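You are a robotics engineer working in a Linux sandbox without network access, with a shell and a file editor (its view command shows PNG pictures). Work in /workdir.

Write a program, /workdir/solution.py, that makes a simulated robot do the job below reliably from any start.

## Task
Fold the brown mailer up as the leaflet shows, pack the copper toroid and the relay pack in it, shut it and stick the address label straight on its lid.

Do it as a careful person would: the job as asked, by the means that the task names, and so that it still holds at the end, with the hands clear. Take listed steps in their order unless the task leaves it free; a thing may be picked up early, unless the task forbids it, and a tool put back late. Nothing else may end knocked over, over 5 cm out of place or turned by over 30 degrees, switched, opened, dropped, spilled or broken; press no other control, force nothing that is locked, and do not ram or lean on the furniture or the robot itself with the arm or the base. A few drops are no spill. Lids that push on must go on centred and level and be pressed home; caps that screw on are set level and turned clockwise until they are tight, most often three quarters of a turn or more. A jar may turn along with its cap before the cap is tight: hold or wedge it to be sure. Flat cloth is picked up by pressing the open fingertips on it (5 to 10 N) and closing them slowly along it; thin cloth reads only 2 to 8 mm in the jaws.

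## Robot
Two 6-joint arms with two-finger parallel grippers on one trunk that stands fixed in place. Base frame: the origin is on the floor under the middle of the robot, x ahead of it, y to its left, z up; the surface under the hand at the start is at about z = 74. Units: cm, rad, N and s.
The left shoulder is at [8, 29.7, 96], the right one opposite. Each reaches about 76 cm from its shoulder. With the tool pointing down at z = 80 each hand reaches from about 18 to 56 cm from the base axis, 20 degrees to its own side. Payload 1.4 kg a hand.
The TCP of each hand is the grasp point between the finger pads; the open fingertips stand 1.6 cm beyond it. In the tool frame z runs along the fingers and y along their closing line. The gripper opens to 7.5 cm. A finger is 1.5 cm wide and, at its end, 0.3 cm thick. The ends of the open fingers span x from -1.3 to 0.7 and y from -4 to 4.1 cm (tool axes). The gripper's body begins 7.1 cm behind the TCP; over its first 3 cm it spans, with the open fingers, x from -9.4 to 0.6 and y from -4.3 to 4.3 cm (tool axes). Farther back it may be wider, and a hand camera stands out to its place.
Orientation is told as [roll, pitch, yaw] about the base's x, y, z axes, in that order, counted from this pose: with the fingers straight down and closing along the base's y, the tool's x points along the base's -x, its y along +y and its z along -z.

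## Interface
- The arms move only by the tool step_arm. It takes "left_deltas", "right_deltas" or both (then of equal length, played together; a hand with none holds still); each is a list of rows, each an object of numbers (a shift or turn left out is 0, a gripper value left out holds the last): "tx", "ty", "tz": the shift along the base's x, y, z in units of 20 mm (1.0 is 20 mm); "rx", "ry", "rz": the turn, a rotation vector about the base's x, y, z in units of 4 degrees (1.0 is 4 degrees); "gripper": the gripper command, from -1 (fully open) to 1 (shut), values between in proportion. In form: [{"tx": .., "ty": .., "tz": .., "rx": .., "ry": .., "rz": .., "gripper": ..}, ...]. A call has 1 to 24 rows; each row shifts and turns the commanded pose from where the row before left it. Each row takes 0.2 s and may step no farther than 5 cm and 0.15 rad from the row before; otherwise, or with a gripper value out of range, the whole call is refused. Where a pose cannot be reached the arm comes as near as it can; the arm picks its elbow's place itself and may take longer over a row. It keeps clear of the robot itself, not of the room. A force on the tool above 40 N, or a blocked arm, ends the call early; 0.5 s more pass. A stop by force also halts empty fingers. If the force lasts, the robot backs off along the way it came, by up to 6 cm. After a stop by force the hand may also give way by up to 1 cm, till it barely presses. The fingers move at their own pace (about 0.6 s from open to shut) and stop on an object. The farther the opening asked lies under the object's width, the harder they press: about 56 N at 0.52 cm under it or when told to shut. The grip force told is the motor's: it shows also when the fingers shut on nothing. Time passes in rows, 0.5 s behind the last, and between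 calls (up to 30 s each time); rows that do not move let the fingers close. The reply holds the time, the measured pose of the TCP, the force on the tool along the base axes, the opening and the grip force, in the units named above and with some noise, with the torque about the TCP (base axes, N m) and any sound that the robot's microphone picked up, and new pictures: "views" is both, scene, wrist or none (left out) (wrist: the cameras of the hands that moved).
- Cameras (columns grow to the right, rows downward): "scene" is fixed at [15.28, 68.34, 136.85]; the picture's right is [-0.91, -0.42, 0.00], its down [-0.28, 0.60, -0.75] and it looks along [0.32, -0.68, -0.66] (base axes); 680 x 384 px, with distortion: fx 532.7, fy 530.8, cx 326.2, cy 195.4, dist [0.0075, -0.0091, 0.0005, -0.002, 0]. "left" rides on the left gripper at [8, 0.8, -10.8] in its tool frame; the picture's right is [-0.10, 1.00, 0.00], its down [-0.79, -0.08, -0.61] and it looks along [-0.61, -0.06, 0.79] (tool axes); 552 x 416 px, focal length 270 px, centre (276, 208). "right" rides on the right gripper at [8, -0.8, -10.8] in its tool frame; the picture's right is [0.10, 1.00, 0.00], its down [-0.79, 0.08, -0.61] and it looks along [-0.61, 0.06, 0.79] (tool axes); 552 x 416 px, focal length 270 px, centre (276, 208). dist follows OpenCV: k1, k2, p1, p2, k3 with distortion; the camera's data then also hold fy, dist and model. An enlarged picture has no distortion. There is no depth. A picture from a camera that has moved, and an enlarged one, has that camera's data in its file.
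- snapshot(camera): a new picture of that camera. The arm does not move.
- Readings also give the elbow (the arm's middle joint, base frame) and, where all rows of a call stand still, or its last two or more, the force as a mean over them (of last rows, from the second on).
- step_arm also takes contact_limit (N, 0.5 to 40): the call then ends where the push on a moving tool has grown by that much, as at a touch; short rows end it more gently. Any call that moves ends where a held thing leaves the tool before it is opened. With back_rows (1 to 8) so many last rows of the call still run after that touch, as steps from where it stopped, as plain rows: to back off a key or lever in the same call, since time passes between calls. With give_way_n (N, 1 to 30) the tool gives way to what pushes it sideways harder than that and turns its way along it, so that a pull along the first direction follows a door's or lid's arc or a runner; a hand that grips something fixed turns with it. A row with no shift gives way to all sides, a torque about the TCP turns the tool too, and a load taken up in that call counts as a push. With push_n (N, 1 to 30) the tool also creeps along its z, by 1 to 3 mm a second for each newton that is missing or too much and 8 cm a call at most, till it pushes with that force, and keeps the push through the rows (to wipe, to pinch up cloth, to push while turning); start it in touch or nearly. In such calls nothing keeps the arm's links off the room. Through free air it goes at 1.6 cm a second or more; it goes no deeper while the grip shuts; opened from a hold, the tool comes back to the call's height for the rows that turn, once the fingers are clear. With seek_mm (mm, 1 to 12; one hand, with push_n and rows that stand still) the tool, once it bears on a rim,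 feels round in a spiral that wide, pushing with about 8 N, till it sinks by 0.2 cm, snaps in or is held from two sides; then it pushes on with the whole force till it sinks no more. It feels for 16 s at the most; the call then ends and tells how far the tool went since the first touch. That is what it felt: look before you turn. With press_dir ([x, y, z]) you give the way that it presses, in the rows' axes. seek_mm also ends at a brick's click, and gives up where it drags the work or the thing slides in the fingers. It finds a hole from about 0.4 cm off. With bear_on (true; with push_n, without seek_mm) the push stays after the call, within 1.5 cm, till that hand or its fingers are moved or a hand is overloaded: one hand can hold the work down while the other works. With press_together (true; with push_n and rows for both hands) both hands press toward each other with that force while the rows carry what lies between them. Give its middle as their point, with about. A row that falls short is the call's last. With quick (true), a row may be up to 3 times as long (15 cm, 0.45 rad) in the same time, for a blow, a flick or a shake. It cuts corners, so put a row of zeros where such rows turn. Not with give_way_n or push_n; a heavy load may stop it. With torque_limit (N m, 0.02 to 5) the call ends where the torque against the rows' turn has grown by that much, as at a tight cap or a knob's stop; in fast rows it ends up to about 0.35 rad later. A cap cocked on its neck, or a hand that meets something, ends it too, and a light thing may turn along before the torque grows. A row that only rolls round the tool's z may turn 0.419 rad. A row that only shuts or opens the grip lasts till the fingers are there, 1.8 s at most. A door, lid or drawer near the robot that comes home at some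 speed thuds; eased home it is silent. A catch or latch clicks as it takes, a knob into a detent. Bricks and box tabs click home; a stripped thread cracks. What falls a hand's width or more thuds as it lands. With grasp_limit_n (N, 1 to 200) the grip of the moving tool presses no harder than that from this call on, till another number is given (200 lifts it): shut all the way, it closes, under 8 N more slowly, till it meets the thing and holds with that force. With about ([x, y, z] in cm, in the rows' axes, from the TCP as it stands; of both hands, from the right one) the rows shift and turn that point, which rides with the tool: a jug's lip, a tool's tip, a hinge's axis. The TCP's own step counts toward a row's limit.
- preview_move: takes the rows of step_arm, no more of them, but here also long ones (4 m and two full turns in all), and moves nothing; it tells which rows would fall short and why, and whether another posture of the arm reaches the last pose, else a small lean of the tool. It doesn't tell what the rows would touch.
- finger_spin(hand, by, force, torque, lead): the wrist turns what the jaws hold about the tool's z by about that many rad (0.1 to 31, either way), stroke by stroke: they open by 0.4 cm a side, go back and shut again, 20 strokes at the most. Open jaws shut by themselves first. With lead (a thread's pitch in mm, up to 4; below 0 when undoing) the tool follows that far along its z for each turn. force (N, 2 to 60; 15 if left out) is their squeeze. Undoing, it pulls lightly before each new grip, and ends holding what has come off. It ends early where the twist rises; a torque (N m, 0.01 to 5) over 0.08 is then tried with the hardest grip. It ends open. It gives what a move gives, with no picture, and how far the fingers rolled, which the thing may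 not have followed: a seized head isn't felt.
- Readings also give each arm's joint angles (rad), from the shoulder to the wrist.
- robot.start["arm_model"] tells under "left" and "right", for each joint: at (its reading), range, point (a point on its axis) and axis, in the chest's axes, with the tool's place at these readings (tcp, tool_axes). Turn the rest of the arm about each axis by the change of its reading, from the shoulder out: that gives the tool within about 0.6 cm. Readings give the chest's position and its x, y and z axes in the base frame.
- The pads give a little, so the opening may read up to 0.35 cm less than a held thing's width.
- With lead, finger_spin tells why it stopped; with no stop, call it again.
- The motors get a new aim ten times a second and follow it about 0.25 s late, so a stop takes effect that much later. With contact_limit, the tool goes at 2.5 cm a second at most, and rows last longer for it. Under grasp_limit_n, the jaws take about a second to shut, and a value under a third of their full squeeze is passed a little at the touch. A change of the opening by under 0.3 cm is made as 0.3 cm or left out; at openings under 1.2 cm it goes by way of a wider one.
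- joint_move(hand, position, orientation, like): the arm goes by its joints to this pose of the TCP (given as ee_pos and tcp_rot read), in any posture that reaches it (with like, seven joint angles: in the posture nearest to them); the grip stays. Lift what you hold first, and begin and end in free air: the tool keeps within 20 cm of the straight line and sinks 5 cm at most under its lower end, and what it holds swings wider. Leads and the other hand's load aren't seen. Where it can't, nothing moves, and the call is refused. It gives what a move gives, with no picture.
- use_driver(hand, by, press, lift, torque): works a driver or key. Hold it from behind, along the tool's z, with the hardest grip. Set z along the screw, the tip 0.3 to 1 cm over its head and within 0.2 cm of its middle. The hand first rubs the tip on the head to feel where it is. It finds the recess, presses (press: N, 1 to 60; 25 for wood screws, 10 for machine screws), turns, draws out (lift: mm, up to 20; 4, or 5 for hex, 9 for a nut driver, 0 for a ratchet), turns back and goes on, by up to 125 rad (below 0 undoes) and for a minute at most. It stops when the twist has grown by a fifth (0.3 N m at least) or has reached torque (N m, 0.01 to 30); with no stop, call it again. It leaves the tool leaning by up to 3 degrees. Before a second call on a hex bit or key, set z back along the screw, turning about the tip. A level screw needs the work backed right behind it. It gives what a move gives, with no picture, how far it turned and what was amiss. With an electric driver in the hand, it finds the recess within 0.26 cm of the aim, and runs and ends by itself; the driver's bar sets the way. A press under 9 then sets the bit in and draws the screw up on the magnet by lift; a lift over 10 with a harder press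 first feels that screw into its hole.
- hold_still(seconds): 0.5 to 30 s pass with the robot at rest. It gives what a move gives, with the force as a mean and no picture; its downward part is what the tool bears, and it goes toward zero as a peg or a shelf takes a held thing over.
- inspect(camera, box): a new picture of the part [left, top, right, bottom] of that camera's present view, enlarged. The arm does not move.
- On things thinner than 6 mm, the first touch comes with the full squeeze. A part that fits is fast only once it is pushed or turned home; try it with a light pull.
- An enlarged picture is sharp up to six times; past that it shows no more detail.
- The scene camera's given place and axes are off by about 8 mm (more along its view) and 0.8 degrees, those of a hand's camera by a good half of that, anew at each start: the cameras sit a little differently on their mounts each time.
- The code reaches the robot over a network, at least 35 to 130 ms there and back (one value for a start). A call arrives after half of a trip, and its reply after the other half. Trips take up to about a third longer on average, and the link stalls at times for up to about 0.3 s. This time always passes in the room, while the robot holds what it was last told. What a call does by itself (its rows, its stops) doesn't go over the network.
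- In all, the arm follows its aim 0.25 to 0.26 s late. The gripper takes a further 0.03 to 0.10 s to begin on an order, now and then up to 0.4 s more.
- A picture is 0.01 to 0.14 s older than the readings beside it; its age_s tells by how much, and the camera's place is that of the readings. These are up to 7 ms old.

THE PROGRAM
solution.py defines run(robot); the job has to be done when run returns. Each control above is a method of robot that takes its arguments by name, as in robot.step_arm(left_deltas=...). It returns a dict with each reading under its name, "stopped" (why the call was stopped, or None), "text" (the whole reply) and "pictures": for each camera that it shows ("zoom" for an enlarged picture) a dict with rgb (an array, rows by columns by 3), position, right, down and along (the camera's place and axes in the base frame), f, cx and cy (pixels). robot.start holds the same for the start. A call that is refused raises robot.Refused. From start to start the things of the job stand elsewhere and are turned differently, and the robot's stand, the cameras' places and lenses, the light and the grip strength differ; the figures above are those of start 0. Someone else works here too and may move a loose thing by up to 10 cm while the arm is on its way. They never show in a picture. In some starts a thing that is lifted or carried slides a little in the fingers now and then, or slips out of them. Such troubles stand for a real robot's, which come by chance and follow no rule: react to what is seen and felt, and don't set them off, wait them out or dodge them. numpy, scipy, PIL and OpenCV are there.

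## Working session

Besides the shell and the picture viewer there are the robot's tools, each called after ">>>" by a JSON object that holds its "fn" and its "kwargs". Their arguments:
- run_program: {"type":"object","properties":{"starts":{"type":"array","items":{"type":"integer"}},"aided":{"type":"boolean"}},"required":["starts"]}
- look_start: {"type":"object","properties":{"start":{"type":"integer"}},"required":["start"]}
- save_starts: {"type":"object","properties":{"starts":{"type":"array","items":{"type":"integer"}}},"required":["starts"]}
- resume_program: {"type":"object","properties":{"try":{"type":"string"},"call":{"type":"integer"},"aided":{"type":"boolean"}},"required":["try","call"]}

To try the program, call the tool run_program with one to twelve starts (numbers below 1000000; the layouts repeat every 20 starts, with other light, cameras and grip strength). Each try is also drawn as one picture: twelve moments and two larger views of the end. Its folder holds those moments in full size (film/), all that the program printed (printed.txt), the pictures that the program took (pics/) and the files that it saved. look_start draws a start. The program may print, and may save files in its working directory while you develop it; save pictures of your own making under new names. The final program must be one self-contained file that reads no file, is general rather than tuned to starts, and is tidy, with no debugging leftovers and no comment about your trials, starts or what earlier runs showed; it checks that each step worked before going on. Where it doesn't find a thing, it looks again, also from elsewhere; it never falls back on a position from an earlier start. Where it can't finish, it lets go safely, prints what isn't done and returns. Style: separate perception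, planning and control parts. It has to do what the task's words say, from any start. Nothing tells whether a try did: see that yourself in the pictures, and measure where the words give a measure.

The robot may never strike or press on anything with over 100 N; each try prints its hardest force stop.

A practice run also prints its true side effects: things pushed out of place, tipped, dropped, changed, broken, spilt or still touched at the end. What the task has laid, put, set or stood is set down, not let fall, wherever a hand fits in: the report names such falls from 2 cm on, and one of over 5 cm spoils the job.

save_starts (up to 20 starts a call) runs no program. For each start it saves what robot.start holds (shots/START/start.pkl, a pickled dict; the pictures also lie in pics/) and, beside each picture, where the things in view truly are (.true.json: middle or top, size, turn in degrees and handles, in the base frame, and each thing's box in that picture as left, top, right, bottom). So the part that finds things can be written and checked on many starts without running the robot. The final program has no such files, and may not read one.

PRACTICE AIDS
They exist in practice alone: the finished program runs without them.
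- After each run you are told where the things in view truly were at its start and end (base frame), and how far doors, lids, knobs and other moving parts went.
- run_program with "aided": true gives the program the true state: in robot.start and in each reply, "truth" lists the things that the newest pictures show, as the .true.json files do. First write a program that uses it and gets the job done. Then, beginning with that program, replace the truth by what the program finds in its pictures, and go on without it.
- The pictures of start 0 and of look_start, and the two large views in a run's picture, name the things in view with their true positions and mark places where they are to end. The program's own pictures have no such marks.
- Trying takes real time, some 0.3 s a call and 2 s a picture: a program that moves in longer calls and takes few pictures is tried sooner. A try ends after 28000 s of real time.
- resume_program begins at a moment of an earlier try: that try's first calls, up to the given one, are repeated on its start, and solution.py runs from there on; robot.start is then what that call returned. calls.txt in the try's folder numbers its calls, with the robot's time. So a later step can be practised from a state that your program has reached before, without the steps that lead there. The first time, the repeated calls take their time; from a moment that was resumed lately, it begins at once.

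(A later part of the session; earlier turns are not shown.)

```bash
cd /workdir && wc -l src/*.py exp/dev.py exp/skills.py && cat src/00_head.py src/10_mailer.py
```

```text
   177 src/00_head.py
    91 src/10_mailer.py
   193 src/20_belief.py
   195 src/21_survey.py
   187 src/22_tracking.py
   141 src/30_reach.py
    83 src/32_routes.py
   206 src/35_strokes.py
   307 src/36_pushes.py
   154 src/37_places.py
   140 src/38_things.py
   193 src/40_control.py
   351 src/50_folding.py
    75 exp/dev.py
    58 exp/skills.py
  2551 total
"""Folds a roll-end mailer, packs it, shuts it and labels it. Units: cm, rad, N, s."""
import functools
import itertools
import math
import re

import cv2
import numpy as np
from scipy.optimize import least_squares
from scipy.sparse import csr_matrix
from scipy.sparse.csgraph import dijkstra
from scipy.spatial import cKDTree
from scipy.spatial.transform import Rotation

# ---------------------------------------------------------------- geometry

X, Y, Z = np.eye(3)
TOOL_DOWN = np.diag([-1.0, 1.0, -1.0])
TABLE_Z = 74.0
TIP = 1.6  # the fingertips stand this far beyond the TCP
HANDS = ("left", "right")
OTHER = {"left": "right", "right": "left"}
rad, deg = np.radians, np.degrees


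class Trouble(Exception):
    """A step did not work out."""


def vec(*values):
    return np.array(values, float)


def unit(v):
    v = np.asarray(v, float)
    return v / np.linalg.norm(v)


def rot(rotvec):
    """Rotation matrix of a rotation vector."""
    return cv2.Rodrigues(np.asarray(rotvec, float))[0]


def rotvec(matrix):
    return Rotation.from_matrix(matrix).as_rotvec()


def pose(position=(0, 0, 0), rotation=np.eye(3)):
    """Homogeneous transform."""
    t = np.eye(4)
    t[:3, :3] = rotation
    t[:3, 3] = position
    return t


def inv(t):
    return pose(-t[:3, :3].T @ t[:3, 3], t[:3, :3].T)


def apply(t, points):
    return np.asarray(points, float) @ t[:3, :3].T + t[:3, 3]


def turn_about(point, turn):
    """Transform that turns by a rotation vector about a point."""
    r = rot(turn)
    return pose(point - r @ point, r)


def blend(a, b, share):
    """The pose that lies a share of the way from a to b."""
    turn = rotvec(b[:3, :3] @ a[:3, :3].T)
    return pose(a[:3, 3] + share * (b[:3, 3] - a[:3, 3]), rot(share * turn) @ a[:3, :3])


def gap(a, b):
    """Distance and angle between two poses."""
    return np.linalg.norm(a[:3, 3] - b[:3, 3]), np.linalg.norm(rotvec(a[:3, :3] @ b[:3, :3].T))


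def wrap(angle):
    return (angle + math.pi) % (2 * math.pi) - math.pi


def inside_polygon(polygon, points):
    a, b = polygon[:, :2], np.roll(polygon[:, :2], -1, 0)
    x, y = points[:, :1], points[:, 1:2]
    crossing = (b[:, 0] - a[:, 0]) * (y - a[:, 1]) / (b[:, 1] - a[:, 1] + 1e-12) + a[:, 0]
    return np.sum(((a[:, 1] > y) != (b[:, 1] > y)) & (x < crossing), 1) % 2 == 1


def aimed(up, camera):
    """Tool axes with the wrist toward `up` from the fingertips and the camera's side toward `camera`."""
    along = -unit(up)
    side = unit(camera - along * (camera @ along))
    return np.c_[side, np.cross(along, side), along]


def placed(axes, point, own):
    """The tool pose with these axes that puts a point of the tool frame on a given point."""
    return pose(point - axes @ np.asarray(own, float), axes)


def heading(angle):
    return vec(math.cos(angle), math.sin(angle), 0)


def level(x, y, yaw, height=TABLE_Z):
    return pose((x, y, height), rot(Z * yaw))


def yaw_of(frame):
    return math.atan2(frame[1, 0], frame[0, 0])


def read_pose(reply, hand):
    angles = Rotation.from_euler("xyz", reply[hand + "_tcp_rot"])
    return pose(reply[hand + "_ee_pos"], angles.as_matrix() @ TOOL_DOWN)


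class Kinematics:
    """Forward and inverse kinematics of one arm, in the base frame."""

    JOINTS = [0, 1, 3, 4, 5, 6]
    STIFFNESS = vec(80, 80, 80, 10, 10, 10) * 100  # N cm / rad
    FLEX = 0.14  # share of a joint's give that its reading does not show
    LONGEST_LEAD = 9.5  # with its command farther off, an arm counts as blocked

    def __init__(self, start, hand):
        model = start["arm_model"][hand]
        chest = pose(start["chest position"], np.array(start["chest axes"]).T)
        pick = lambda key: np.array(model[key], float)[self.JOINTS]
        self.hand = hand
        self.rest = pick("at")
        self.limits = pick("range")
        self.points = apply(chest, pick("point"))
        self.axes = np.array([unit(chest[:3, :3] @ a) for a in pick("axis")])
        tool = Rotation.from_matrix(np.array(model["tool_axes"]).T).as_matrix()
        self.tool = chest @ pose(model["tcp"], tool)

    def angles(self, reply):
        return np.array(reply[self.hand + "_joint angles"])[self.JOINTS]

    def chain(self, q):
        """Tool pose, and a point and the axis of each joint."""
        t, points, axes = np.eye(4), [], []
        for point, axis, turn in zip(self.points, self.axes, q - self.rest):
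            points.append(apply(t, point))
            axes.append(t[:3, :3] @ axis)
            t = t @ turn_about(point, axis * turn)
        return t @ self.tool, np.array(points), np.array(axes)

    def jacobian(self, q):
        tool, points, axes = self.chain(q)
        return tool, np.vstack([np.cross(axes, tool[:3, 3] - points).T, axes.T])

    def solve(self, target, seed, steps=30):
        """Joint angles nearest to the target within the limits, and the miss in cm."""
        q = np.array(seed, float)
        weight = vec(1, 1, 1, 15, 15, 15)
        for _ in range(steps):
            tool, jac = self.jacobian(q)
            miss = weight * np.r_[target[:3, 3] - tool[:3, 3], rotvec(target[:3, :3] @ tool[:3, :3].T)]
            if np.linalg.norm(miss) < 0.01:
                break
            jac = jac * weight[:, None]
            step = np.linalg.solve(jac.T @ jac + 0.5 * np.eye(6), jac.T @ miss)
            step *= min(1.0, 0.5 / np.abs(step).max())
            q = np.clip(q + step, *self.limits.T)
        return q, np.linalg.norm(miss)

    def lead(self, q, force, at=(0, 0, TIP)):
        """How far the soft joints' commands must lie beyond q for the fingertips to push with a force."""
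        tool, points, axes = self.chain(q)
        levers = np.cross(axes, apply(tool, at) - points)
        lead = levers @ force / self.STIFFNESS * (1 + self.FLEX)
        return lead * min(1.0, self.LONGEST_LEAD / (np.linalg.norm(lead @ levers) + 1e-9))
# ---------------------------------------------------------------- the mailer's shape
# Its frame: origin under the middle of the base, x to the right, y to the back, z up.

CARD = 0.15
HALF_LENGTH, HALF_WIDTH, HEIGHT = 8.83, 4.55, 5.62
SIDES = {"left": -1, "right": 1}


def _mirrored(half):
    return half + [(-u, v) for u, v in reversed(half)]


def _panels():
    """name: (parent, point on the hinge, hinge axis, outline when flat)."""
    notch = [(1.1 * math.cos(a), -10.2 + 1.1 * math.sin(a)) for a in rad([0, 25, 50, 77])]
    tuck = [(5.07 + 2.2 * math.cos(a), 21.82 + 2.2 * math.sin(a)) for a in rad([0, 22.5, 45, 67.5, 90])]
    panels = {
        "base": (None, (0, 0), X, _mirrored([(8.83, -4.55), (8.83, 4.55)])),
        "front": ("base", (0, -4.55), -X, _mirrored(notch[::-1] + [(8.6, -10.2), (8.6, -4.55)])),
        "back": ("base", (0, 4.55), X, _mirrored([(8.6, 4.55), (8.6, 10.17)])),
        "lid": ("back", (0, 10.17), X, _mirrored([(7.8, 10.17), (7.8, 18.98)])),
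        "tuck": ("lid", (0, 18.88), X, _mirrored([(7.27, 18.88)] + tuck)),
    }
    ear = [(8.5, 4.9), (12.25, 4.9), (12.66, 5.3), (12.66, 8.39), (10.2, 9.85), (8.5, 9.97)]
    wing = [(7.7, 10.45), (8.6, 10.6), (9.6, 11.08), (10.64, 11.92), (11.6, 13.0), (12.44, 14.2), (12.44, 16.62),
            (7.7, 18.42)]
    for side, s in SIDES.items():
        def add(name, parent, outline, hinge):
            points = [(s * u, v) for u, v in outline]
            panels[side + " " + name] = (parent, (s * hinge, 0), -s * Y, points[::s])
        add("outer", "base", [(8.83, -4.72), (14.52, -4.72), (14.52, 4.72), (8.83, 4.72)], 8.83)
        add("top", side + " outer", [(14.44, -4.3), (15.11, -4.3), (15.11, 4.3), (14.44, 4.3)], 14.44)
        add("inner", side + " top", [(15.11, -4.28), (20.58, -4.02), (20.58, 4.02), (15.11, 4.28)], 15.11)
        add("back ear", "back", ear, 8.5)
        add("front ear", "front", [(u, -v) for u, v in reversed(ear)], 8.5)
        add("wing", "lid", wing, 7.7)
    return {name: (parent, vec(*hinge, CARD / 2), axis, np.array([(u, v, CARD / 2) for u, v in outline]))
            for name, (parent, hinge, axis, outline) in panels.items()}


PANELS = _panels()
PANEL_NAMES = list(PANELS)
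HINGES = PANEL_NAMES[1:]


def tilted(angle):
    """The mailer's pose when it is tilted about its back edge."""
    return turn_about(HALF_WIDTH * Y, -angle * X)


def panel_poses(angles):
    """For each panel, the transform from the flat blank to its place at these hinge angles and this tilt."""
    poses = {"base": tilted(angles.get("tilt", 0.0))}
    for name in HINGES:
        parent, point, axis, _ = PANELS[name]
        angle = angles.get(name, 0.0)
        poses[name] = poses[parent] @ turn_about(point, axis * angle) if angle else poses[parent]
    return poses


def family(name):
    """A panel and all that hang on it."""
    return [name] + [member for child in HINGES if PANELS[child][0] == name for member in family(child)]


def _scatter(outline, spacing=0.8):
    edge = [a + (b - a) * share for a, b in zip(outline, np.roll(outline, -1, 0))
            for share in np.arange(0, 1, spacing / np.linalg.norm(b - a))]
    low, high = outline.min(0), outline.max(0)
    grid = np.array([(u, v, low[2]) for u in np.arange(low[0], high[0], spacing) for v in np.arange(low[1], high[1], spacing)])
    return np.vstack([edge, grid[inside_polygon(outline, grid)]])


PANEL_POINTS = {name: _scatter(panel[3]) for name, panel in PANELS.items()}


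def mailer_points(angles, names=PANEL_NAMES):
    """Points all over the named panels at these hinge angles."""
    poses = panel_poses(angles)
    return np.vstack([apply(poses[name], PANEL_POINTS[name]) for name in names])


def lies_flat(spot, angles):
    """Whether this spot of the blank still lies on the table."""
    poses, point = panel_poses(angles), vec(*spot, CARD / 2)[None]
    return any(inside_polygon(PANELS[name][3], point)[0] and apply(poses[name], point)[0, 2] < 0.6 for name in PANELS)


def slope(angles, name):
    """How far a panel has turned from the table."""
    return 0.0 if name == "base" else angles[name] + slope(angles, PANELS[name][0])
```

```bash
cd /workdir && cat src/40_control.py src/50_folding.py
```

```text
# ---------------------------------------------------------------- control

JOINT_SLACK = rad([0.06, 0.07, 0.08, 0.15, 0.15, 0.4])
JOINT_FRICTION = rad([0.42, 0.45, 0.5, 0.88, 1.0, 0.9])  # how far each joint trails its command without a load
LOAD_FRICTION = vec(0.15, 0.16, 0.165, 0.06, 0.1, 0.1)  # the share of its load that adds to that
SAG = 0.04  # the share of the arm's weight that the motors leave uncarried
JOINT_DELAY = vec(0, 0, 0, 0.9, 0.9, 0.8)  # rows by which the wrist follows later than the arm


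class Arm:
    """One arm: turns true tool poses into commands, with its errors and friction allowed for."""

    def __init__(self, start, hand, belief):
        self.hand, self.belief = hand, belief
        self.kinematics = Kinematics(start, hand)
        self.drive, self.trim, self.lead = np.zeros((3, 6))
        self.width = OPEN
        self.read(start)
        self.command = self.reading
        self.aim = self.q
        self.nominal_mount = self.mount = inv(self.reading) @ Picture(start["pictures"][hand], hand).read

    def read(self, reply):
        self.reading = read_pose(reply, self.hand)
        self.q = self.kinematics.solve(self.reading, self.kinematics.angles(reply))[0]
        self.opening = reply[self.hand + "_grip_width"]

    def forget_command(self):
        self.command, self.aim = self.reading, self.q

    def basis(self, q):
        return error_basis(self.kinematics, q, self.drive)

    def true_pose(self, q):
        return twisted(self.kinematics.chain(q)[0], self.belief.arm_error(self.hand, self.basis(q)))

    @property
    def tool(self):
        return self.true_pose(self.q)

    @property
    def goal(self):
        return self.true_pose(self.aim)

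    @property
    def miss(self):
        """How far the fingertips are from their aim."""
        tips = [[0, s * self.width / 2, TIP] for s in (-1, 1)]
        read, aimed = (apply(self.kinematics.chain(q)[0], tips) for q in (self.q, self.aim))
        return np.linalg.norm(read - aimed, axis=1).max()

    def joints_for(self, target, seed):
        """Joint readings at which the tool is truly at the target, and the miss in cm."""
        q = seed
        for _ in range(2):
            error = self.belief.arm_error(self.hand, self.basis(q))
            q, miss = self.kinematics.solve(twisted(target, -error), q)
        return q, miss

    def correct(self):
        """Sets the leads so that the next row takes out what is left of the last move's error."""
        error = self.aim - self.q
        off = np.abs(error) > JOINT_SLACK
        onward = off & (error * self.drive > 0)
        self.trim = np.where(onward, np.clip(self.trim + 0.9 * error, -rad(1.5), rad(1.5)),
                             np.where(off, 0, self.trim))
        self.drive = np.where(off, np.sign(error), self.drive)

    def rows(self, path):
        """The commands for a list of steps, and one more in which the wrist comes to rest."""
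        angles = [self.aim]
        for step in path:
            q, miss = self.joints_for(step.target, angles[-1])
            if miss > 0.3:
                raise Trouble(f"out of the {self.hand} arm's reach")
            angles.append(q)
        moves = np.diff(angles + angles[-1:] * 2, axis=0)
        ahead = JOINT_DELAY * (moves[:-1] + moves[1:]) / 2
        ahead[0] += JOINT_DELAY * moves[0] / 2
        rows = []
        for step, q, extra in zip(path + path[-1:], angles[1:] + angles[-1:], ahead):
            self.width = self.width if step.width is None else step.width
            rows.append(self.row(q, step.force, step.at, extra))
        return rows

    def row(self, q, force=None, at=None, ahead=0.0):
        """The next command on the way to these joint angles, while pushing with a force."""
        lead = np.zeros(6) if force is None else self.kinematics.lead(q, force, at)
        drive = np.clip(self.drive + (q - self.aim + 0.2 * (lead - self.lead)) / rad(0.05), -1, 1)
        self.trim = np.where(drive * self.drive > 0, self.trim, 0) * np.exp(-np.abs(q - self.aim) / rad(15))
        self.drive, self.aim, self.lead = drive, q, lead
        weight = -100 * gravity_torques(*self.kinematics.chain(q)) / self.kinematics.STIFFNESS
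        friction = JOINT_FRICTION + LOAD_FRICTION * np.abs(weight + lead)
        q = q + 0.92 * drive * friction + SAG * weight + self.trim + lead + ahead
        target = self.kinematics.chain(np.clip(q, *(self.kinematics.limits + [0.004, -0.004]).T))[0]
        distance, angle = gap(self.command, target)
        target = blend(self.command, target, min(1.0, 4.9 / max(distance, 1e-9), 0.148 / max(angle, 1e-9)))
        shift = (target[:3, 3] - self.command[:3, 3]) / 2
        turn = deg(rotvec(target[:3, :3] @ self.command[:3, :3].T)) / 4
        self.command = target
        row = dict(zip(("tx", "ty", "tz", "rx", "ry", "rz"), map(float, np.r_[shift, turn])))
        row["gripper"] = float(np.clip(1 - 2 * self.width / OPEN, -1, 1))
        return row


class Rig:
    """The robot: both arms and the cameras."""

    def __init__(self, robot):
        self.robot, self.belief = robot, Belief()
        self.arms = {hand: Arm(robot.start, hand, self.belief) for hand in HANDS}
        self.room = Room({hand: arm.kinematics for hand, arm in self.arms.items()}, self.belief)
        self.reply, self.clicks = robot.start, 0

    def send(self, rows, **options):
        """One call; returns the number of rows that were played."""
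        self.reply = self.robot.step_arm(**{hand + "_deltas": r for hand, r in rows.items()}, **options)
        for arm in self.arms.values():
            arm.read(self.reply)
        self.clicks += "click" in str(self.reply.get("heard"))
        if "out of reach" in self.reply["text"]:
            raise Trouble("a move fell short")
        stop = self.reply["stopped"]
        if not stop:
            return len(next(iter(rows.values())))
        print("stopped:", stop)
        for hand in rows:
            self.arms[hand].forget_command()
        if "left the tool" not in stop:
            raise Trouble("a hand was stopped")
        row = re.search(r"row (\d+)", stop)
        return int(row[1]) if row else 1

    def play(self, paths, **options):
        """Plays lists of steps, one for each hand, together."""
        first, count = 0, max(map(len, paths.values()))
        while first < count:
            part = range(first, min(first + 23, count))
            played = self.send({hand: self.arms[hand].rows([path[min(i, len(path) - 1)] for i in part])
                                for hand, path in paths.items()}, **options)
            first += min(played, len(part)) if not self.reply["stopped"] else max(1, min(played, len(part)) - 1)

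    def line(self, start, end, speed=2.5, **step):
        distance, angle = gap(start, end)
        count = max(1, math.ceil(max(distance / speed, angle / min(0.1, speed * 0.06))))
        return [Step(blend(start, end, (i + 1) / count), **step) for i in range(count)]

    def go(self, speed=2.5, width=None, force=None, rest=0, **targets):
        """Straight moves of one or both hands."""
        self.play({hand: self.line(self.arms[hand].goal, target, speed, width=width, force=force)
                   + [Step(target, width, force)] * rest for hand, target in targets.items()})

    def follow(self, route, widths):
        """Moves through a list of joint angles for each hand, at the greatest allowed pace."""
        paths = {hand: [] for hand in HANDS}
        for start, end in zip(route, route[1:]):
            for stage in sweep(self.room, start, end, 3.5, 0.11):
                for hand in HANDS:
                    paths[hand].append(Step(stage[hand], widths.get(hand)))
        moved = [hand for hand in HANDS if hand in widths or any(np.any(way[hand] != route[0][hand]) for way in route)]
        self.play({hand: paths[hand] for hand in moved})

    def travel(self, widths=None, **targets):
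        """Takes one or both hands through free air to these poses."""
        card = apply(self.belief.box, mailer_points(self.belief.angles))
        jaws = {hand: (widths or {}).get(hand, arm.width) for hand, arm in self.arms.items()}
        route = plan_route(self.room, {hand: arm.goal for hand, arm in self.arms.items()}, targets, jaws, card)
        self.follow(route, widths or {})

    def settle(self, *hands, within=0.08, tries=4):
        """In free air: corrects the hands until their fingertips are where they were sent."""
        for _ in range(tries):
            arms = [self.arms[hand] for hand in hands if self.arms[hand].miss > within]
            if not arms:
                break
            for arm in arms:
                arm.correct()
            self.send({arm.hand: [arm.row(arm.aim) for _ in range(2)] for arm in arms})

    def wrap_picture(self, data, source):
        picture = Picture(data, source)
        if source != "scene":
            arm = self.arms[source]
            picture.tool, picture.basis, picture.mount = arm.reading, arm.basis(arm.q), arm.mount
            picture.opening = arm.opening
        self.belief.place_camera(picture)
        return picture

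    def picture(self, source, box=None):
        if box is None:
            return self.wrap_picture(self.robot.snapshot(camera=source)["pictures"][source], source)
        reply = self.robot.inspect(camera=source, box=[int(v) for v in box])
        return self.wrap_picture(reply["pictures"]["zoom"], source)
# ---------------------------------------------------------------- control: working on the card


class Bench:
    """Both hands at work on the mailer."""

    def __init__(self, rig):
        self.rig, self.belief, self.room, self.arms = rig, rig.belief, rig.room, rig.arms
        self.holding = {}

    def play(self, frame, options=None, **paths):
        self.rig.play({hand: [step.within(frame) for step in path] for hand, path in paths.items()}, **options or {})

    def nudged(self, shift, turn):
        """Notes that the mailer may have slid by so many cm and degrees."""
        self.belief.loosen("box", [shift, shift, 0, 0, 0, rad(turn)])

    def look(self, *hands):
        for hand in hands:
            self.belief.hand_moved(hand)
        return fit_mailer(self.belief, [self.rig.picture(hand) for hand in hands], (20, 12, 8, 5, 3, 3))

    def choose(self, ways, name):
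        frame = self.belief.box
        card = standing_card(frame, [self.belief.angles], family(name))
        plan = next((way for way in ways if way.fits(self.room, frame, card)), None)
        if plan is None:
            raise Trouble(f"no room to fold the {name}")
        return plan

    def drag(self, goal):
        """Slides the blank to a new place."""
        start, card = self.belief.box, standing_card(np.eye(4), [self.belief.angles])
        plan = next((way for way in drags(start, goal, self.belief.angles) if way.fits(self.room, card)), None)
        if plan is None:
            raise Trouble("no room to slide the mailer")
        at = lambda hand, share: plan.tool(hand, plan.holds[hand], share)
        self.rig.travel(dict.fromkeys(HANDS, 0), **{hand: raised(plan.holds[hand], 1.5) for hand in HANDS})
        ways = {hand: at(hand, 1)[:3, 3] - at(hand, 0)[:3, 3] for hand in HANDS}
        count = math.ceil(max(np.linalg.norm(way) for way in ways.values()) / 0.9)
        pulls = {hand: 3 * way / max(np.linalg.norm(way), 1) - Z * plan.PRESS for hand, way in ways.items()}
        self.rig.play({hand: touch_down(plan.holds[hand], plan.PRESS) + [
            Step(at(hand, (i + 1) / count), force=pulls[hand]) for i in range(count)] for hand in HANDS})
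        lags = lambda: {hand: (apply(at(hand, 1), [0, 0, TIP]) - self.tip(hand, np.eye(4))) * [1, 1, 0] for hand in HANDS}
        pulls = {hand: pulls[hand] + 2 * lag for hand, lag in lags().items()}
        self.rig.play({hand: [Step(at(hand, 1), force=pulls[hand])] * 2 for hand in HANDS})
        lag = np.mean(list(lags().values()), 0)
        self.let_go(*HANDS)
        self.belief.mean[self.belief.part["box"][[0, 1, 5]]] = [*(goal[:2, 3] - lag[:2]), math.atan2(goal[1, 0], goal[0, 0])]
        self.nudged(0.6, 3)
        self.look(*HANDS)

    def carry(self, goal):
        """Slides the mailer to a new place by its front wall."""
        start, angles = self.belief.box, self.belief.angles
        ways = [Carry(hand, grip, start, goal) for hand in HANDS for grip in front_grips(hand, angles)]
        plan = next((way for way in ways if way.fits(self.room, angles)), None)
        if plan is None:
            raise Trouble("no room to slide the mailer")
        hand, grip = plan.hand, plan.grip
        self.take_hold(hand, grip, **{OTHER[hand]: rest_pose(OTHER[hand])})
        start = self.holding[hand][0]
        count = math.ceil(max(np.array(gap(start, goal)) / [1.2, 0.05]))
        self.rig.play({hand: [Step(blend(start, goal, (i + 1) / count) @ grip.tool) for i in range(count)]})
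        self.rig.settle(hand, within=0.2, tries=2)
        self.belief.mean[self.belief.part["box"][[0, 1, 5]]] = [*goal[:2, 3], math.atan2(goal[1, 0], goal[0, 0])]
        self.holding[hand] = (goal, grip)
        self.release(hand)
        self.nudged(0.5, 3)
        self.look(hand)

    def tip(self, hand, frame, own=(0, 0, TIP)):
        """Where a point of the tool is, in the mailer's frame."""
        return apply(inv(frame) @ self.arms[hand].tool, own)

    def stand_on(self, plan, frame, start, at):
        """Touches down gently; returns the press to ask for so that the force read comes to the plan's."""
        gentle = plan.PRESS - 7
        self.play(frame, **{plan.hand: touch_down(start, gentle, at)})
        return float(np.clip(plan.PRESS + gentle - self.rig.reply[plan.hand + "_wrist_force"][2], gentle, plan.PRESS + 2))

    def catch_edge(self, plan, frame):
        """Levels the two fingertips by trial until shutting them catches a flat edge; returns the tool's pose."""
        hand, tilt = plan.hand, rad(-0.7)
        self.rig.go(speed=1, **{hand: frame @ raised(plan.start(0, tilt), 0.7)})
        self.rig.settle(hand, within=0.06)
        press = self.stand_on(plan, frame, plan.start(0, tilt), plan.middle)
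        opened = self.tip(hand, frame)
        for _ in range(8):
            step = lambda width: Step(plan.start(0, tilt), width, -Z * press, plan.middle)
            self.play(frame, dict(grasp_limit_n=13), **{hand: [step(6.0)] * 5})
            drift = (self.tip(hand, frame) - opened) @ plan.edge.out
            print('   tilt %.1f w %.2f f %.1f drift %.2f' % (deg(tilt), self.arms[hand].opening, self.rig.reply[hand + '_finger_force'], drift), self.rig.reply[hand + '_wrist_force'],
                  self.tip(hand, frame, plan.catching)[2].round(2), self.tip(hand, frame, plan.standing)[2].round(2))
            if self.arms[hand].opening > 6.55:
                break
            tilt += rad(0.6 if drift > 0 else -0.9)
            self.play(frame, **{hand: [step(OPEN)] * 2})
        return plan.start(0, tilt), press

    def pinch(self, plan):
        """Raises a panel's edge with one hand."""
        hand, name, other = plan.hand, plan.edge.name, OTHER[plan.hand]
        self.rig.travel({hand: OPEN}, **{hand: self.belief.box @ raised(plan.start(0), 3.5), other: rest_pose(other)})
        self.look(hand)
        frame, angle = self.belief.box, max(slope(self.belief.angles, name), 0)
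        rolls = np.linspace(0, plan.roll, math.ceil(plan.roll / rad(2.5)) + 1)
        if angle < rad(4):
            start, press = self.catch_edge(plan, frame)
            path = plan.rolling(start, rolls[1:], press + 2)
        else:
            start = plan.start(angle, rad(0.7))
            self.rig.go(speed=1, **{hand: frame @ raised(start, 0.7)})
            press = self.stand_on(plan, frame, start, plan.standing)
            path = plan.rolling(start, [0, 0, 0], press) + plan.rolling(start, rolls, press + 2)
        self.play(frame, dict(grasp_limit_n=13), **{hand: path})
        self.note("rolled", plan, frame)
        self.open_pinch(hand, frame, path[-1])
        self.belief.expect(name, deg(self.belief.angles[name]) + 8, 8)
        self.look(hand)

    def fold_over(self, plan, end, dwell=0):
        """Pushes a raised panel over to an angle, so that its crease takes a set."""
        hand, holder, edge, frame = plan.hand, OTHER[plan.hand], plan.edge, self.belief.box
        start = self.belief.angles[edge.name]
        depth = min(plan.DEPTH, edge.length * math.sin(start) - 0.4)
        self.rig.travel(dict.fromkeys(HANDS, 0), **{hand: frame @ plan.tool(start, -1.5, 1.0), holder: frame @ plan.hold.approach})
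        path = [Step(plan.tool(start, depth * k, beyond)) for k, beyond in ((0, 0.9), (1, 0.9), (1, 0.7), (1, 0.4), (1, 0.1))]
        path += [Step(plan.tool(start, depth), force=-edge.out * push) for push in (1.5, 3)]
        self.play(frame, **{hand: path, holder: plan.hold.taking()})
        self.holding[holder] = (frame, plan.hold)
        angles = np.r_[np.arange(deg(start) + 5, 55, 5), np.arange(max(60, deg(start) + 5), end, 9), end]
        extra = 0.0
        for part in np.split(angles, np.searchsorted(angles, [65, 100, 130])):
            path = [Step(plan.tool(rad(a), depth), force=edge.direction(rad(a + 90)) * edge.moment / (edge.length - depth)
                         - edge.out * (np.interp(a, [30, 70], [3, 0]) + extra * math.sin(rad(a))) - Z * np.interp(a, [140, 175], [0, 5]))
                    for a in part]
            if path:
                self.play(frame, **{hand: path})
                lag = self.tip(hand, frame, plan.corner) - apply(path[-1].target, plan.corner)
                extra += 1.5 * (lag @ edge.out) * (part[-1] > 80)
                print('   at', part[-1], 'lag', lag @ edge.out, lag[2], {AB(AL(n)): v for n, v in peek(self.rig, edge.hinge, 12).items() if abs(v) > 1.5})
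        if dwell:
            self.rig.robot.hold_still(seconds=dwell)
        self.note("folded", plan, frame)
        path = [Step(plan.tool(rad(a), depth)) for a in np.arange(end - 14, 75, -14)]
        self.play(frame, **{hand: path + [Step(pose(edge.out * 0.5 * k + Z * 0.9 * k) @ path[-1].target) for k in (1, 2, 3)]})
        self.nudged(0.2, 1)
        self.belief.expect(edge.name, 0.56 * end, 7)

    def take_hold(self, holder, hold, widths=None, **goals):
        """Brings the holding hand to its hold, unless it is there already; the other hand goes to its goal."""
        widths = dict(widths or {})
        there = holder in self.holding and gap(self.holding[holder][1].tool, hold.tool)[0] < 0.1
        self.release(*goals, *[] if there else [holder])
        if not there:
            widths[holder], goals[holder] = hold.width, self.belief.box @ hold.approach
        if goals:
            self.rig.travel(widths, **goals)
        if not there:
            self.rig.settle(holder, within=0.15, tries=2)
            self.look(holder)
            self.play(self.belief.box, **{holder: hold.taking()})
            self.holding[holder] = (self.belief.box, hold)
            self.nudged(0.2, 1.5)
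            if hold.touched == ("front",):
                self.belief.expect("front", 89, 2)
        if OTHER[holder] in goals:
            self.rig.settle(OTHER[holder], within=0.25, tries=2)
            self.look(OTHER[holder])

    def release(self, *hands):
        """Takes these hands off the mailer, if they hold it."""
        held = {hand: self.holding.pop(hand) for hand in hands if hand in self.holding}
        for part in (lambda hold: hold.loosening(), lambda hold: hold.leaving()):
            paths = {hand: [step.within(frame) for step in part(hold)] for hand, (frame, hold) in held.items() if part(hold)}
            if paths:
                self.rig.play(paths)

    def reach_in(self, plan):
        first = plan.stages[0]
        self.play(self.belief.box, **{plan.hand: [Step(plan.drawn_back(first, share)) for share in (0.75, 0.5, 0.3, 0.15, 0, 0)]})

    def push(self, plan, dwell=0):
        first = plan.stages[0]
        self.take_hold(OTHER[plan.hand], plan.hold, {plan.hand: first.width}, **{plan.hand: self.belief.box @ plan.drawn_back(first)})
        self.reach_in(plan)
        self.sweep(plan)
        self.come_back(plan, dwell)

    def swing(self, plan, dwell):
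        """Creases a panel by gripping it and turning it about its hinge."""
        hand, (first, gripped) = plan.hand, plan.stages[:2]
        self.take_hold(OTHER[hand], plan.hold, {hand: first.width}, **{hand: self.belief.box @ plan.drawn_back(first)})
        self.reach_in(plan)
        self.play(self.belief.box, **{hand: [plan.step(gripped)] * 4})
        print("openings", [arm.opening for arm in self.arms.values()])
        if self.arms[hand].opening < 0.1:
            raise Trouble(f"the fingers missed the {plan.panel}")
        self.note("gripped", plan, None)
        self.sweep(plan, 1, feedback=False)
        self.come_back(plan, dwell)
        self.release(OTHER[hand])
        self.nudged(0.5, 2)

    def roll(self, side):
        """Raises a side wall, rolls its strip over the ears and presses the tab home."""
        plan, holder, s = self.choose(roll_pushes(side, self.belief.angles), side + " outer"), OTHER[side], SIDES[side]
        axes = plan.stages[0].axes
        under = lambda out, height=0.0: placed(axes, vec(s * (19.2 + out), -2.6, 0.9 + height), tip_corner(axes, -Z))
        self.take_hold(holder, plan.hold, {side: 0}, **{side: self.belief.box @ under(3.5, 2)})
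        frame, grip = self.belief.box, self.holding[holder][1]
        own = lambda steps: [step.within(inv(frame) @ self.holding[holder][0]) for step in steps]
        self.play(frame, **{holder: own(grip.lifting((3, 7, 11, 15, 19, 19))),
                            side: [Step(under(3.5, height)) for height in (1.5, 1, 0.6, 0.3, 0.1, 0)]})
        self.rig.settle(*HANDS, within=0.15, tries=2)
        self.play(frame, **{side: [Step(under(out)) for out in (2.6, 1.7, 0.8, 0)]})
        self.note("under", plan, frame)
        self.play(frame, **{holder: own(grip.lifting((15, 11, 7, 3, 0)) + [Step(grip.tool, force=grip.force)]),
                            side: [plan.step(stage) for stage in plan.between(*plan.stages[:2], 0.7)]})
        self.sweep(plan, 1, feedback=False)
        self.seat_tab(side, frame, plan.stages[-1].axes)
        self.release(holder)
        self.nudged(0.4, 1.5)
        for name in (" outer", " top", " inner", " front ear", " back ear"):
            self.belief.expect(side + name, 89.5, 1)
        self.belief.expect("front", 88, 3)

    def seat_tab(self, side, frame, axes):
        """Squeezes a rolled wall and strokes it downward until its tab clicks."""
        astride, clicks = lambda z: placed(axes, vec(SIDES[side] * 8.4, 0, z), (0, 0, TIP)), self.rig.clicks
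        self.play(frame, **{side: [Step(astride(1.6), 1.7)] * 2 + [Step(astride(1.9), 0)] * 4})
        for squeeze in (6, 7.5, 5):
            self.play(frame, dict(grasp_limit_n=squeeze), **{side: [Step(astride(1.9), 0)] * 6})
            print("light", self.arms[side].opening, self.rig.reply[side + "_finger_force"], self.tip(side, frame))
            self.play(frame, **{side: [Step(astride(z), 0, -Z * squeeze * k) for z, k in ((1.6, 0.3), (1.3, 0.6), (1, 0.9), (0.7, 1.2), (0.7, 1.2))]})
            print("stroked", self.arms[side].opening, self.rig.reply[side + "_finger_force"], self.tip(side, frame), self.rig.clicks - clicks, self.rig.reply[side + "_wrist_force"])
            self.play(frame, dict(grasp_limit_n=200), **{side: [Step(astride(1.2), 0)] + [Step(astride(1.2), 1.6)] * 3})
            if self.rig.clicks > clicks:
                break
            self.play(frame, **{side: [Step(astride(1.9), 1.6)] * 2 + [Step(astride(1.9), 0)] * 4})
        self.play(frame, **{side: [Step(astride(1.4) @ pose(-Z * back), 3) for back in (0, 1, 3, 5, 7)]})
        if self.rig.clicks == clicks:
            raise Trouble(f"the {side} wall's tab did not click")

    def track(self, hand, frame, steps, more):
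        """Plays steps that push, then pushes harder while the fingertip trails; returns the force that it has added."""
        last = steps[-1]
        for _ in range(3):
            self.play(frame, **{hand: [Step(step.target, step.width, step.force + more, step.at) for step in steps]})
            lag = apply(last.target, last.at) - self.tip(hand, frame, last.at)
            print("     track", lag, more)
            if np.linalg.norm(lag) < 0.4:
                break
            more, steps = more + 1.2 * lag, [last]
        return more

    def shut(self):
        """Leads the creased tuck in behind the front wall and presses the lid down."""
        plan = self.choose(shuttings(self.belief.angles), "tuck")
        hand, holder = plan.hand, OTHER[plan.hand]
        self.take_hold(holder, plan.hold, {hand: plan.WIDE}, **{hand: self.belief.box @ plan.approach})
        frame = self.belief.box
        self.play(frame, **{hand: plan.bending})
        self.note("wedged", plan, frame)
        self.play(frame, **{hand: plan.leaning})
        self.note("leaned", plan, frame)
        self.release(holder)
        self.play(frame, **{hand: plan.leading})
        self.note("led", plan, frame)
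        self.play(frame, **{hand: plan.pressing})
        self.note("pressed", plan, frame)
        self.rig.robot.hold_still(seconds=30)
        self.let_go(hand, height=6)

    def get_under_lid(self, pinch, push):
        """One hand lifts the flat back wall a little by its ear, and the other slips a finger under the tuck."""
        self.rig.travel({pinch.hand: OPEN, push.hand: 0}, **{pinch.hand: self.belief.box @ raised(pinch.start(0), 3.5),
                                                             push.hand: self.belief.box @ push.drawn_back(push.stages[0])})
        self.look(*HANDS)
        frame = self.belief.box
        start, press = self.catch_edge(pinch, frame)
        path = pinch.rolling(start, rad([0, 2, 4, 6, 8]), press + 2)
        self.play(frame, dict(grasp_limit_n=13), **{pinch.hand: path})
        self.reach_in(push)
        held = self.arms[pinch.hand].opening > 6.3
        self.note("under", push, frame)
        self.open_pinch(pinch.hand, frame, path[-1])
        return held

    def open_pinch(self, hand, frame, last):
        self.play(frame, dict(grasp_limit_n=200), **{hand: [Step(last.target, OPEN, last.force * k, last.at) for k in (1, 1, 0.5, 0)]
                                                     + [Step(raised(last.target, z)) for z in (0.5, 1.5, 3)]})
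        self.nudged(0.4, 2)

    def act(self, plan, stages, more=np.zeros(3), then=()):
        """Takes the working hand through these stages of a push, and the holding hand along if it has to tilt the mailer."""
        paths = {plan.hand: [step.within(self.belief.box) for step in [plan.step(stage, more) for stage in stages] + list(then)]}
        if "tilt" in stages[0].angles:
            frame, grip = self.holding[OTHER[plan.hand]]
            paths[OTHER[plan.hand]] = [step.within(frame) for step in grip.lifting([stage.angles["tilt"] for stage in stages])]
        self.rig.play(paths)

    def sweep(self, plan, first=0, feedback=True):
        """Carries out a push from one of its stages on; the holding hand stays down."""
        hand, frame = plan.hand, self.belief.box
        more = np.zeros(3)
        for a, b in zip(plan.stages[first:], plan.stages[first + 1:]):
            stages = plan.between(a, b)
            for _ in range(1 + plan.CORRECTIONS):
                self.act(plan, stages, more)
                lag = apply(plan.step(b).target, plan.tip(b)) - self.tip(hand, frame, plan.tip(b))
                more, stages = more + plan.GAIN * feedback * lag, [b]
                more *= min(1.0, 5 / (np.linalg.norm(more) + 1e-9))
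                if (abs(lag @ plan.normal(b)) < 0.45 and np.linalg.norm(lag) < 0.8) or not feedback:
                    break
            print('   at', [round(a) for a in b.angles.values()], 'lag', lag, 'more', more, {AB(AL(n)): round(v) for n, v in peek(self.rig, (0, 3, 6), 16).items() if AL(n) in list(b.angles) + ['back', 'lid']})

    def come_back(self, plan, dwell):
        """Lets the crease take its set, and follows the panel back."""
        hand, frame = plan.hand, self.belief.box
        if dwell:
            self.rig.robot.hold_still(seconds=dwell)
        self.note("pushed", plan, frame)
        stages = plan.stages[-1:] + plan.returns
        self.act(plan, [stage for a, b in zip(stages, stages[1:]) for stage in plan.between(a, b, 2.0)])
        self.play(frame, **{hand: [Step(plan.drawn_back(stages[-1], share)) for share in (0, 0.2, 0.5, 1)]})
        self.nudged(0.2, 1)
        for name, angle in stages[-1].angles.items():
            if name in HINGES and abs(rad(angle) - self.belief.angles[name]) > rad(3):
                self.belief.expect(name, angle, 8)

    def let_go(self, *hands, height=3):
        goals = {hand: self.arms[hand].goal for hand in hands}
        self.rig.play({hand: [Step(goal, force=-Z * press) for press in (5, 0)] + [Step(raised(goal, z)) for z in (0.5, 1.5, height)]
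                       for hand, goal in goals.items()})

    def crease(self, name, end, dwell=0):
        for _ in range(5):
            if self.belief.angles[name] > rad(16):
                break
            self.pinch(self.choose(pinches(name), name))
        else:
            raise Trouble(f"the {name} did not come up")
        plan = self.choose(folds(name), name)
        self.fold_over(plan, end, dwell)
        self.release(OTHER[plan.hand])
        self.look(*HANDS)

    def note(self, *_):
        pass
```

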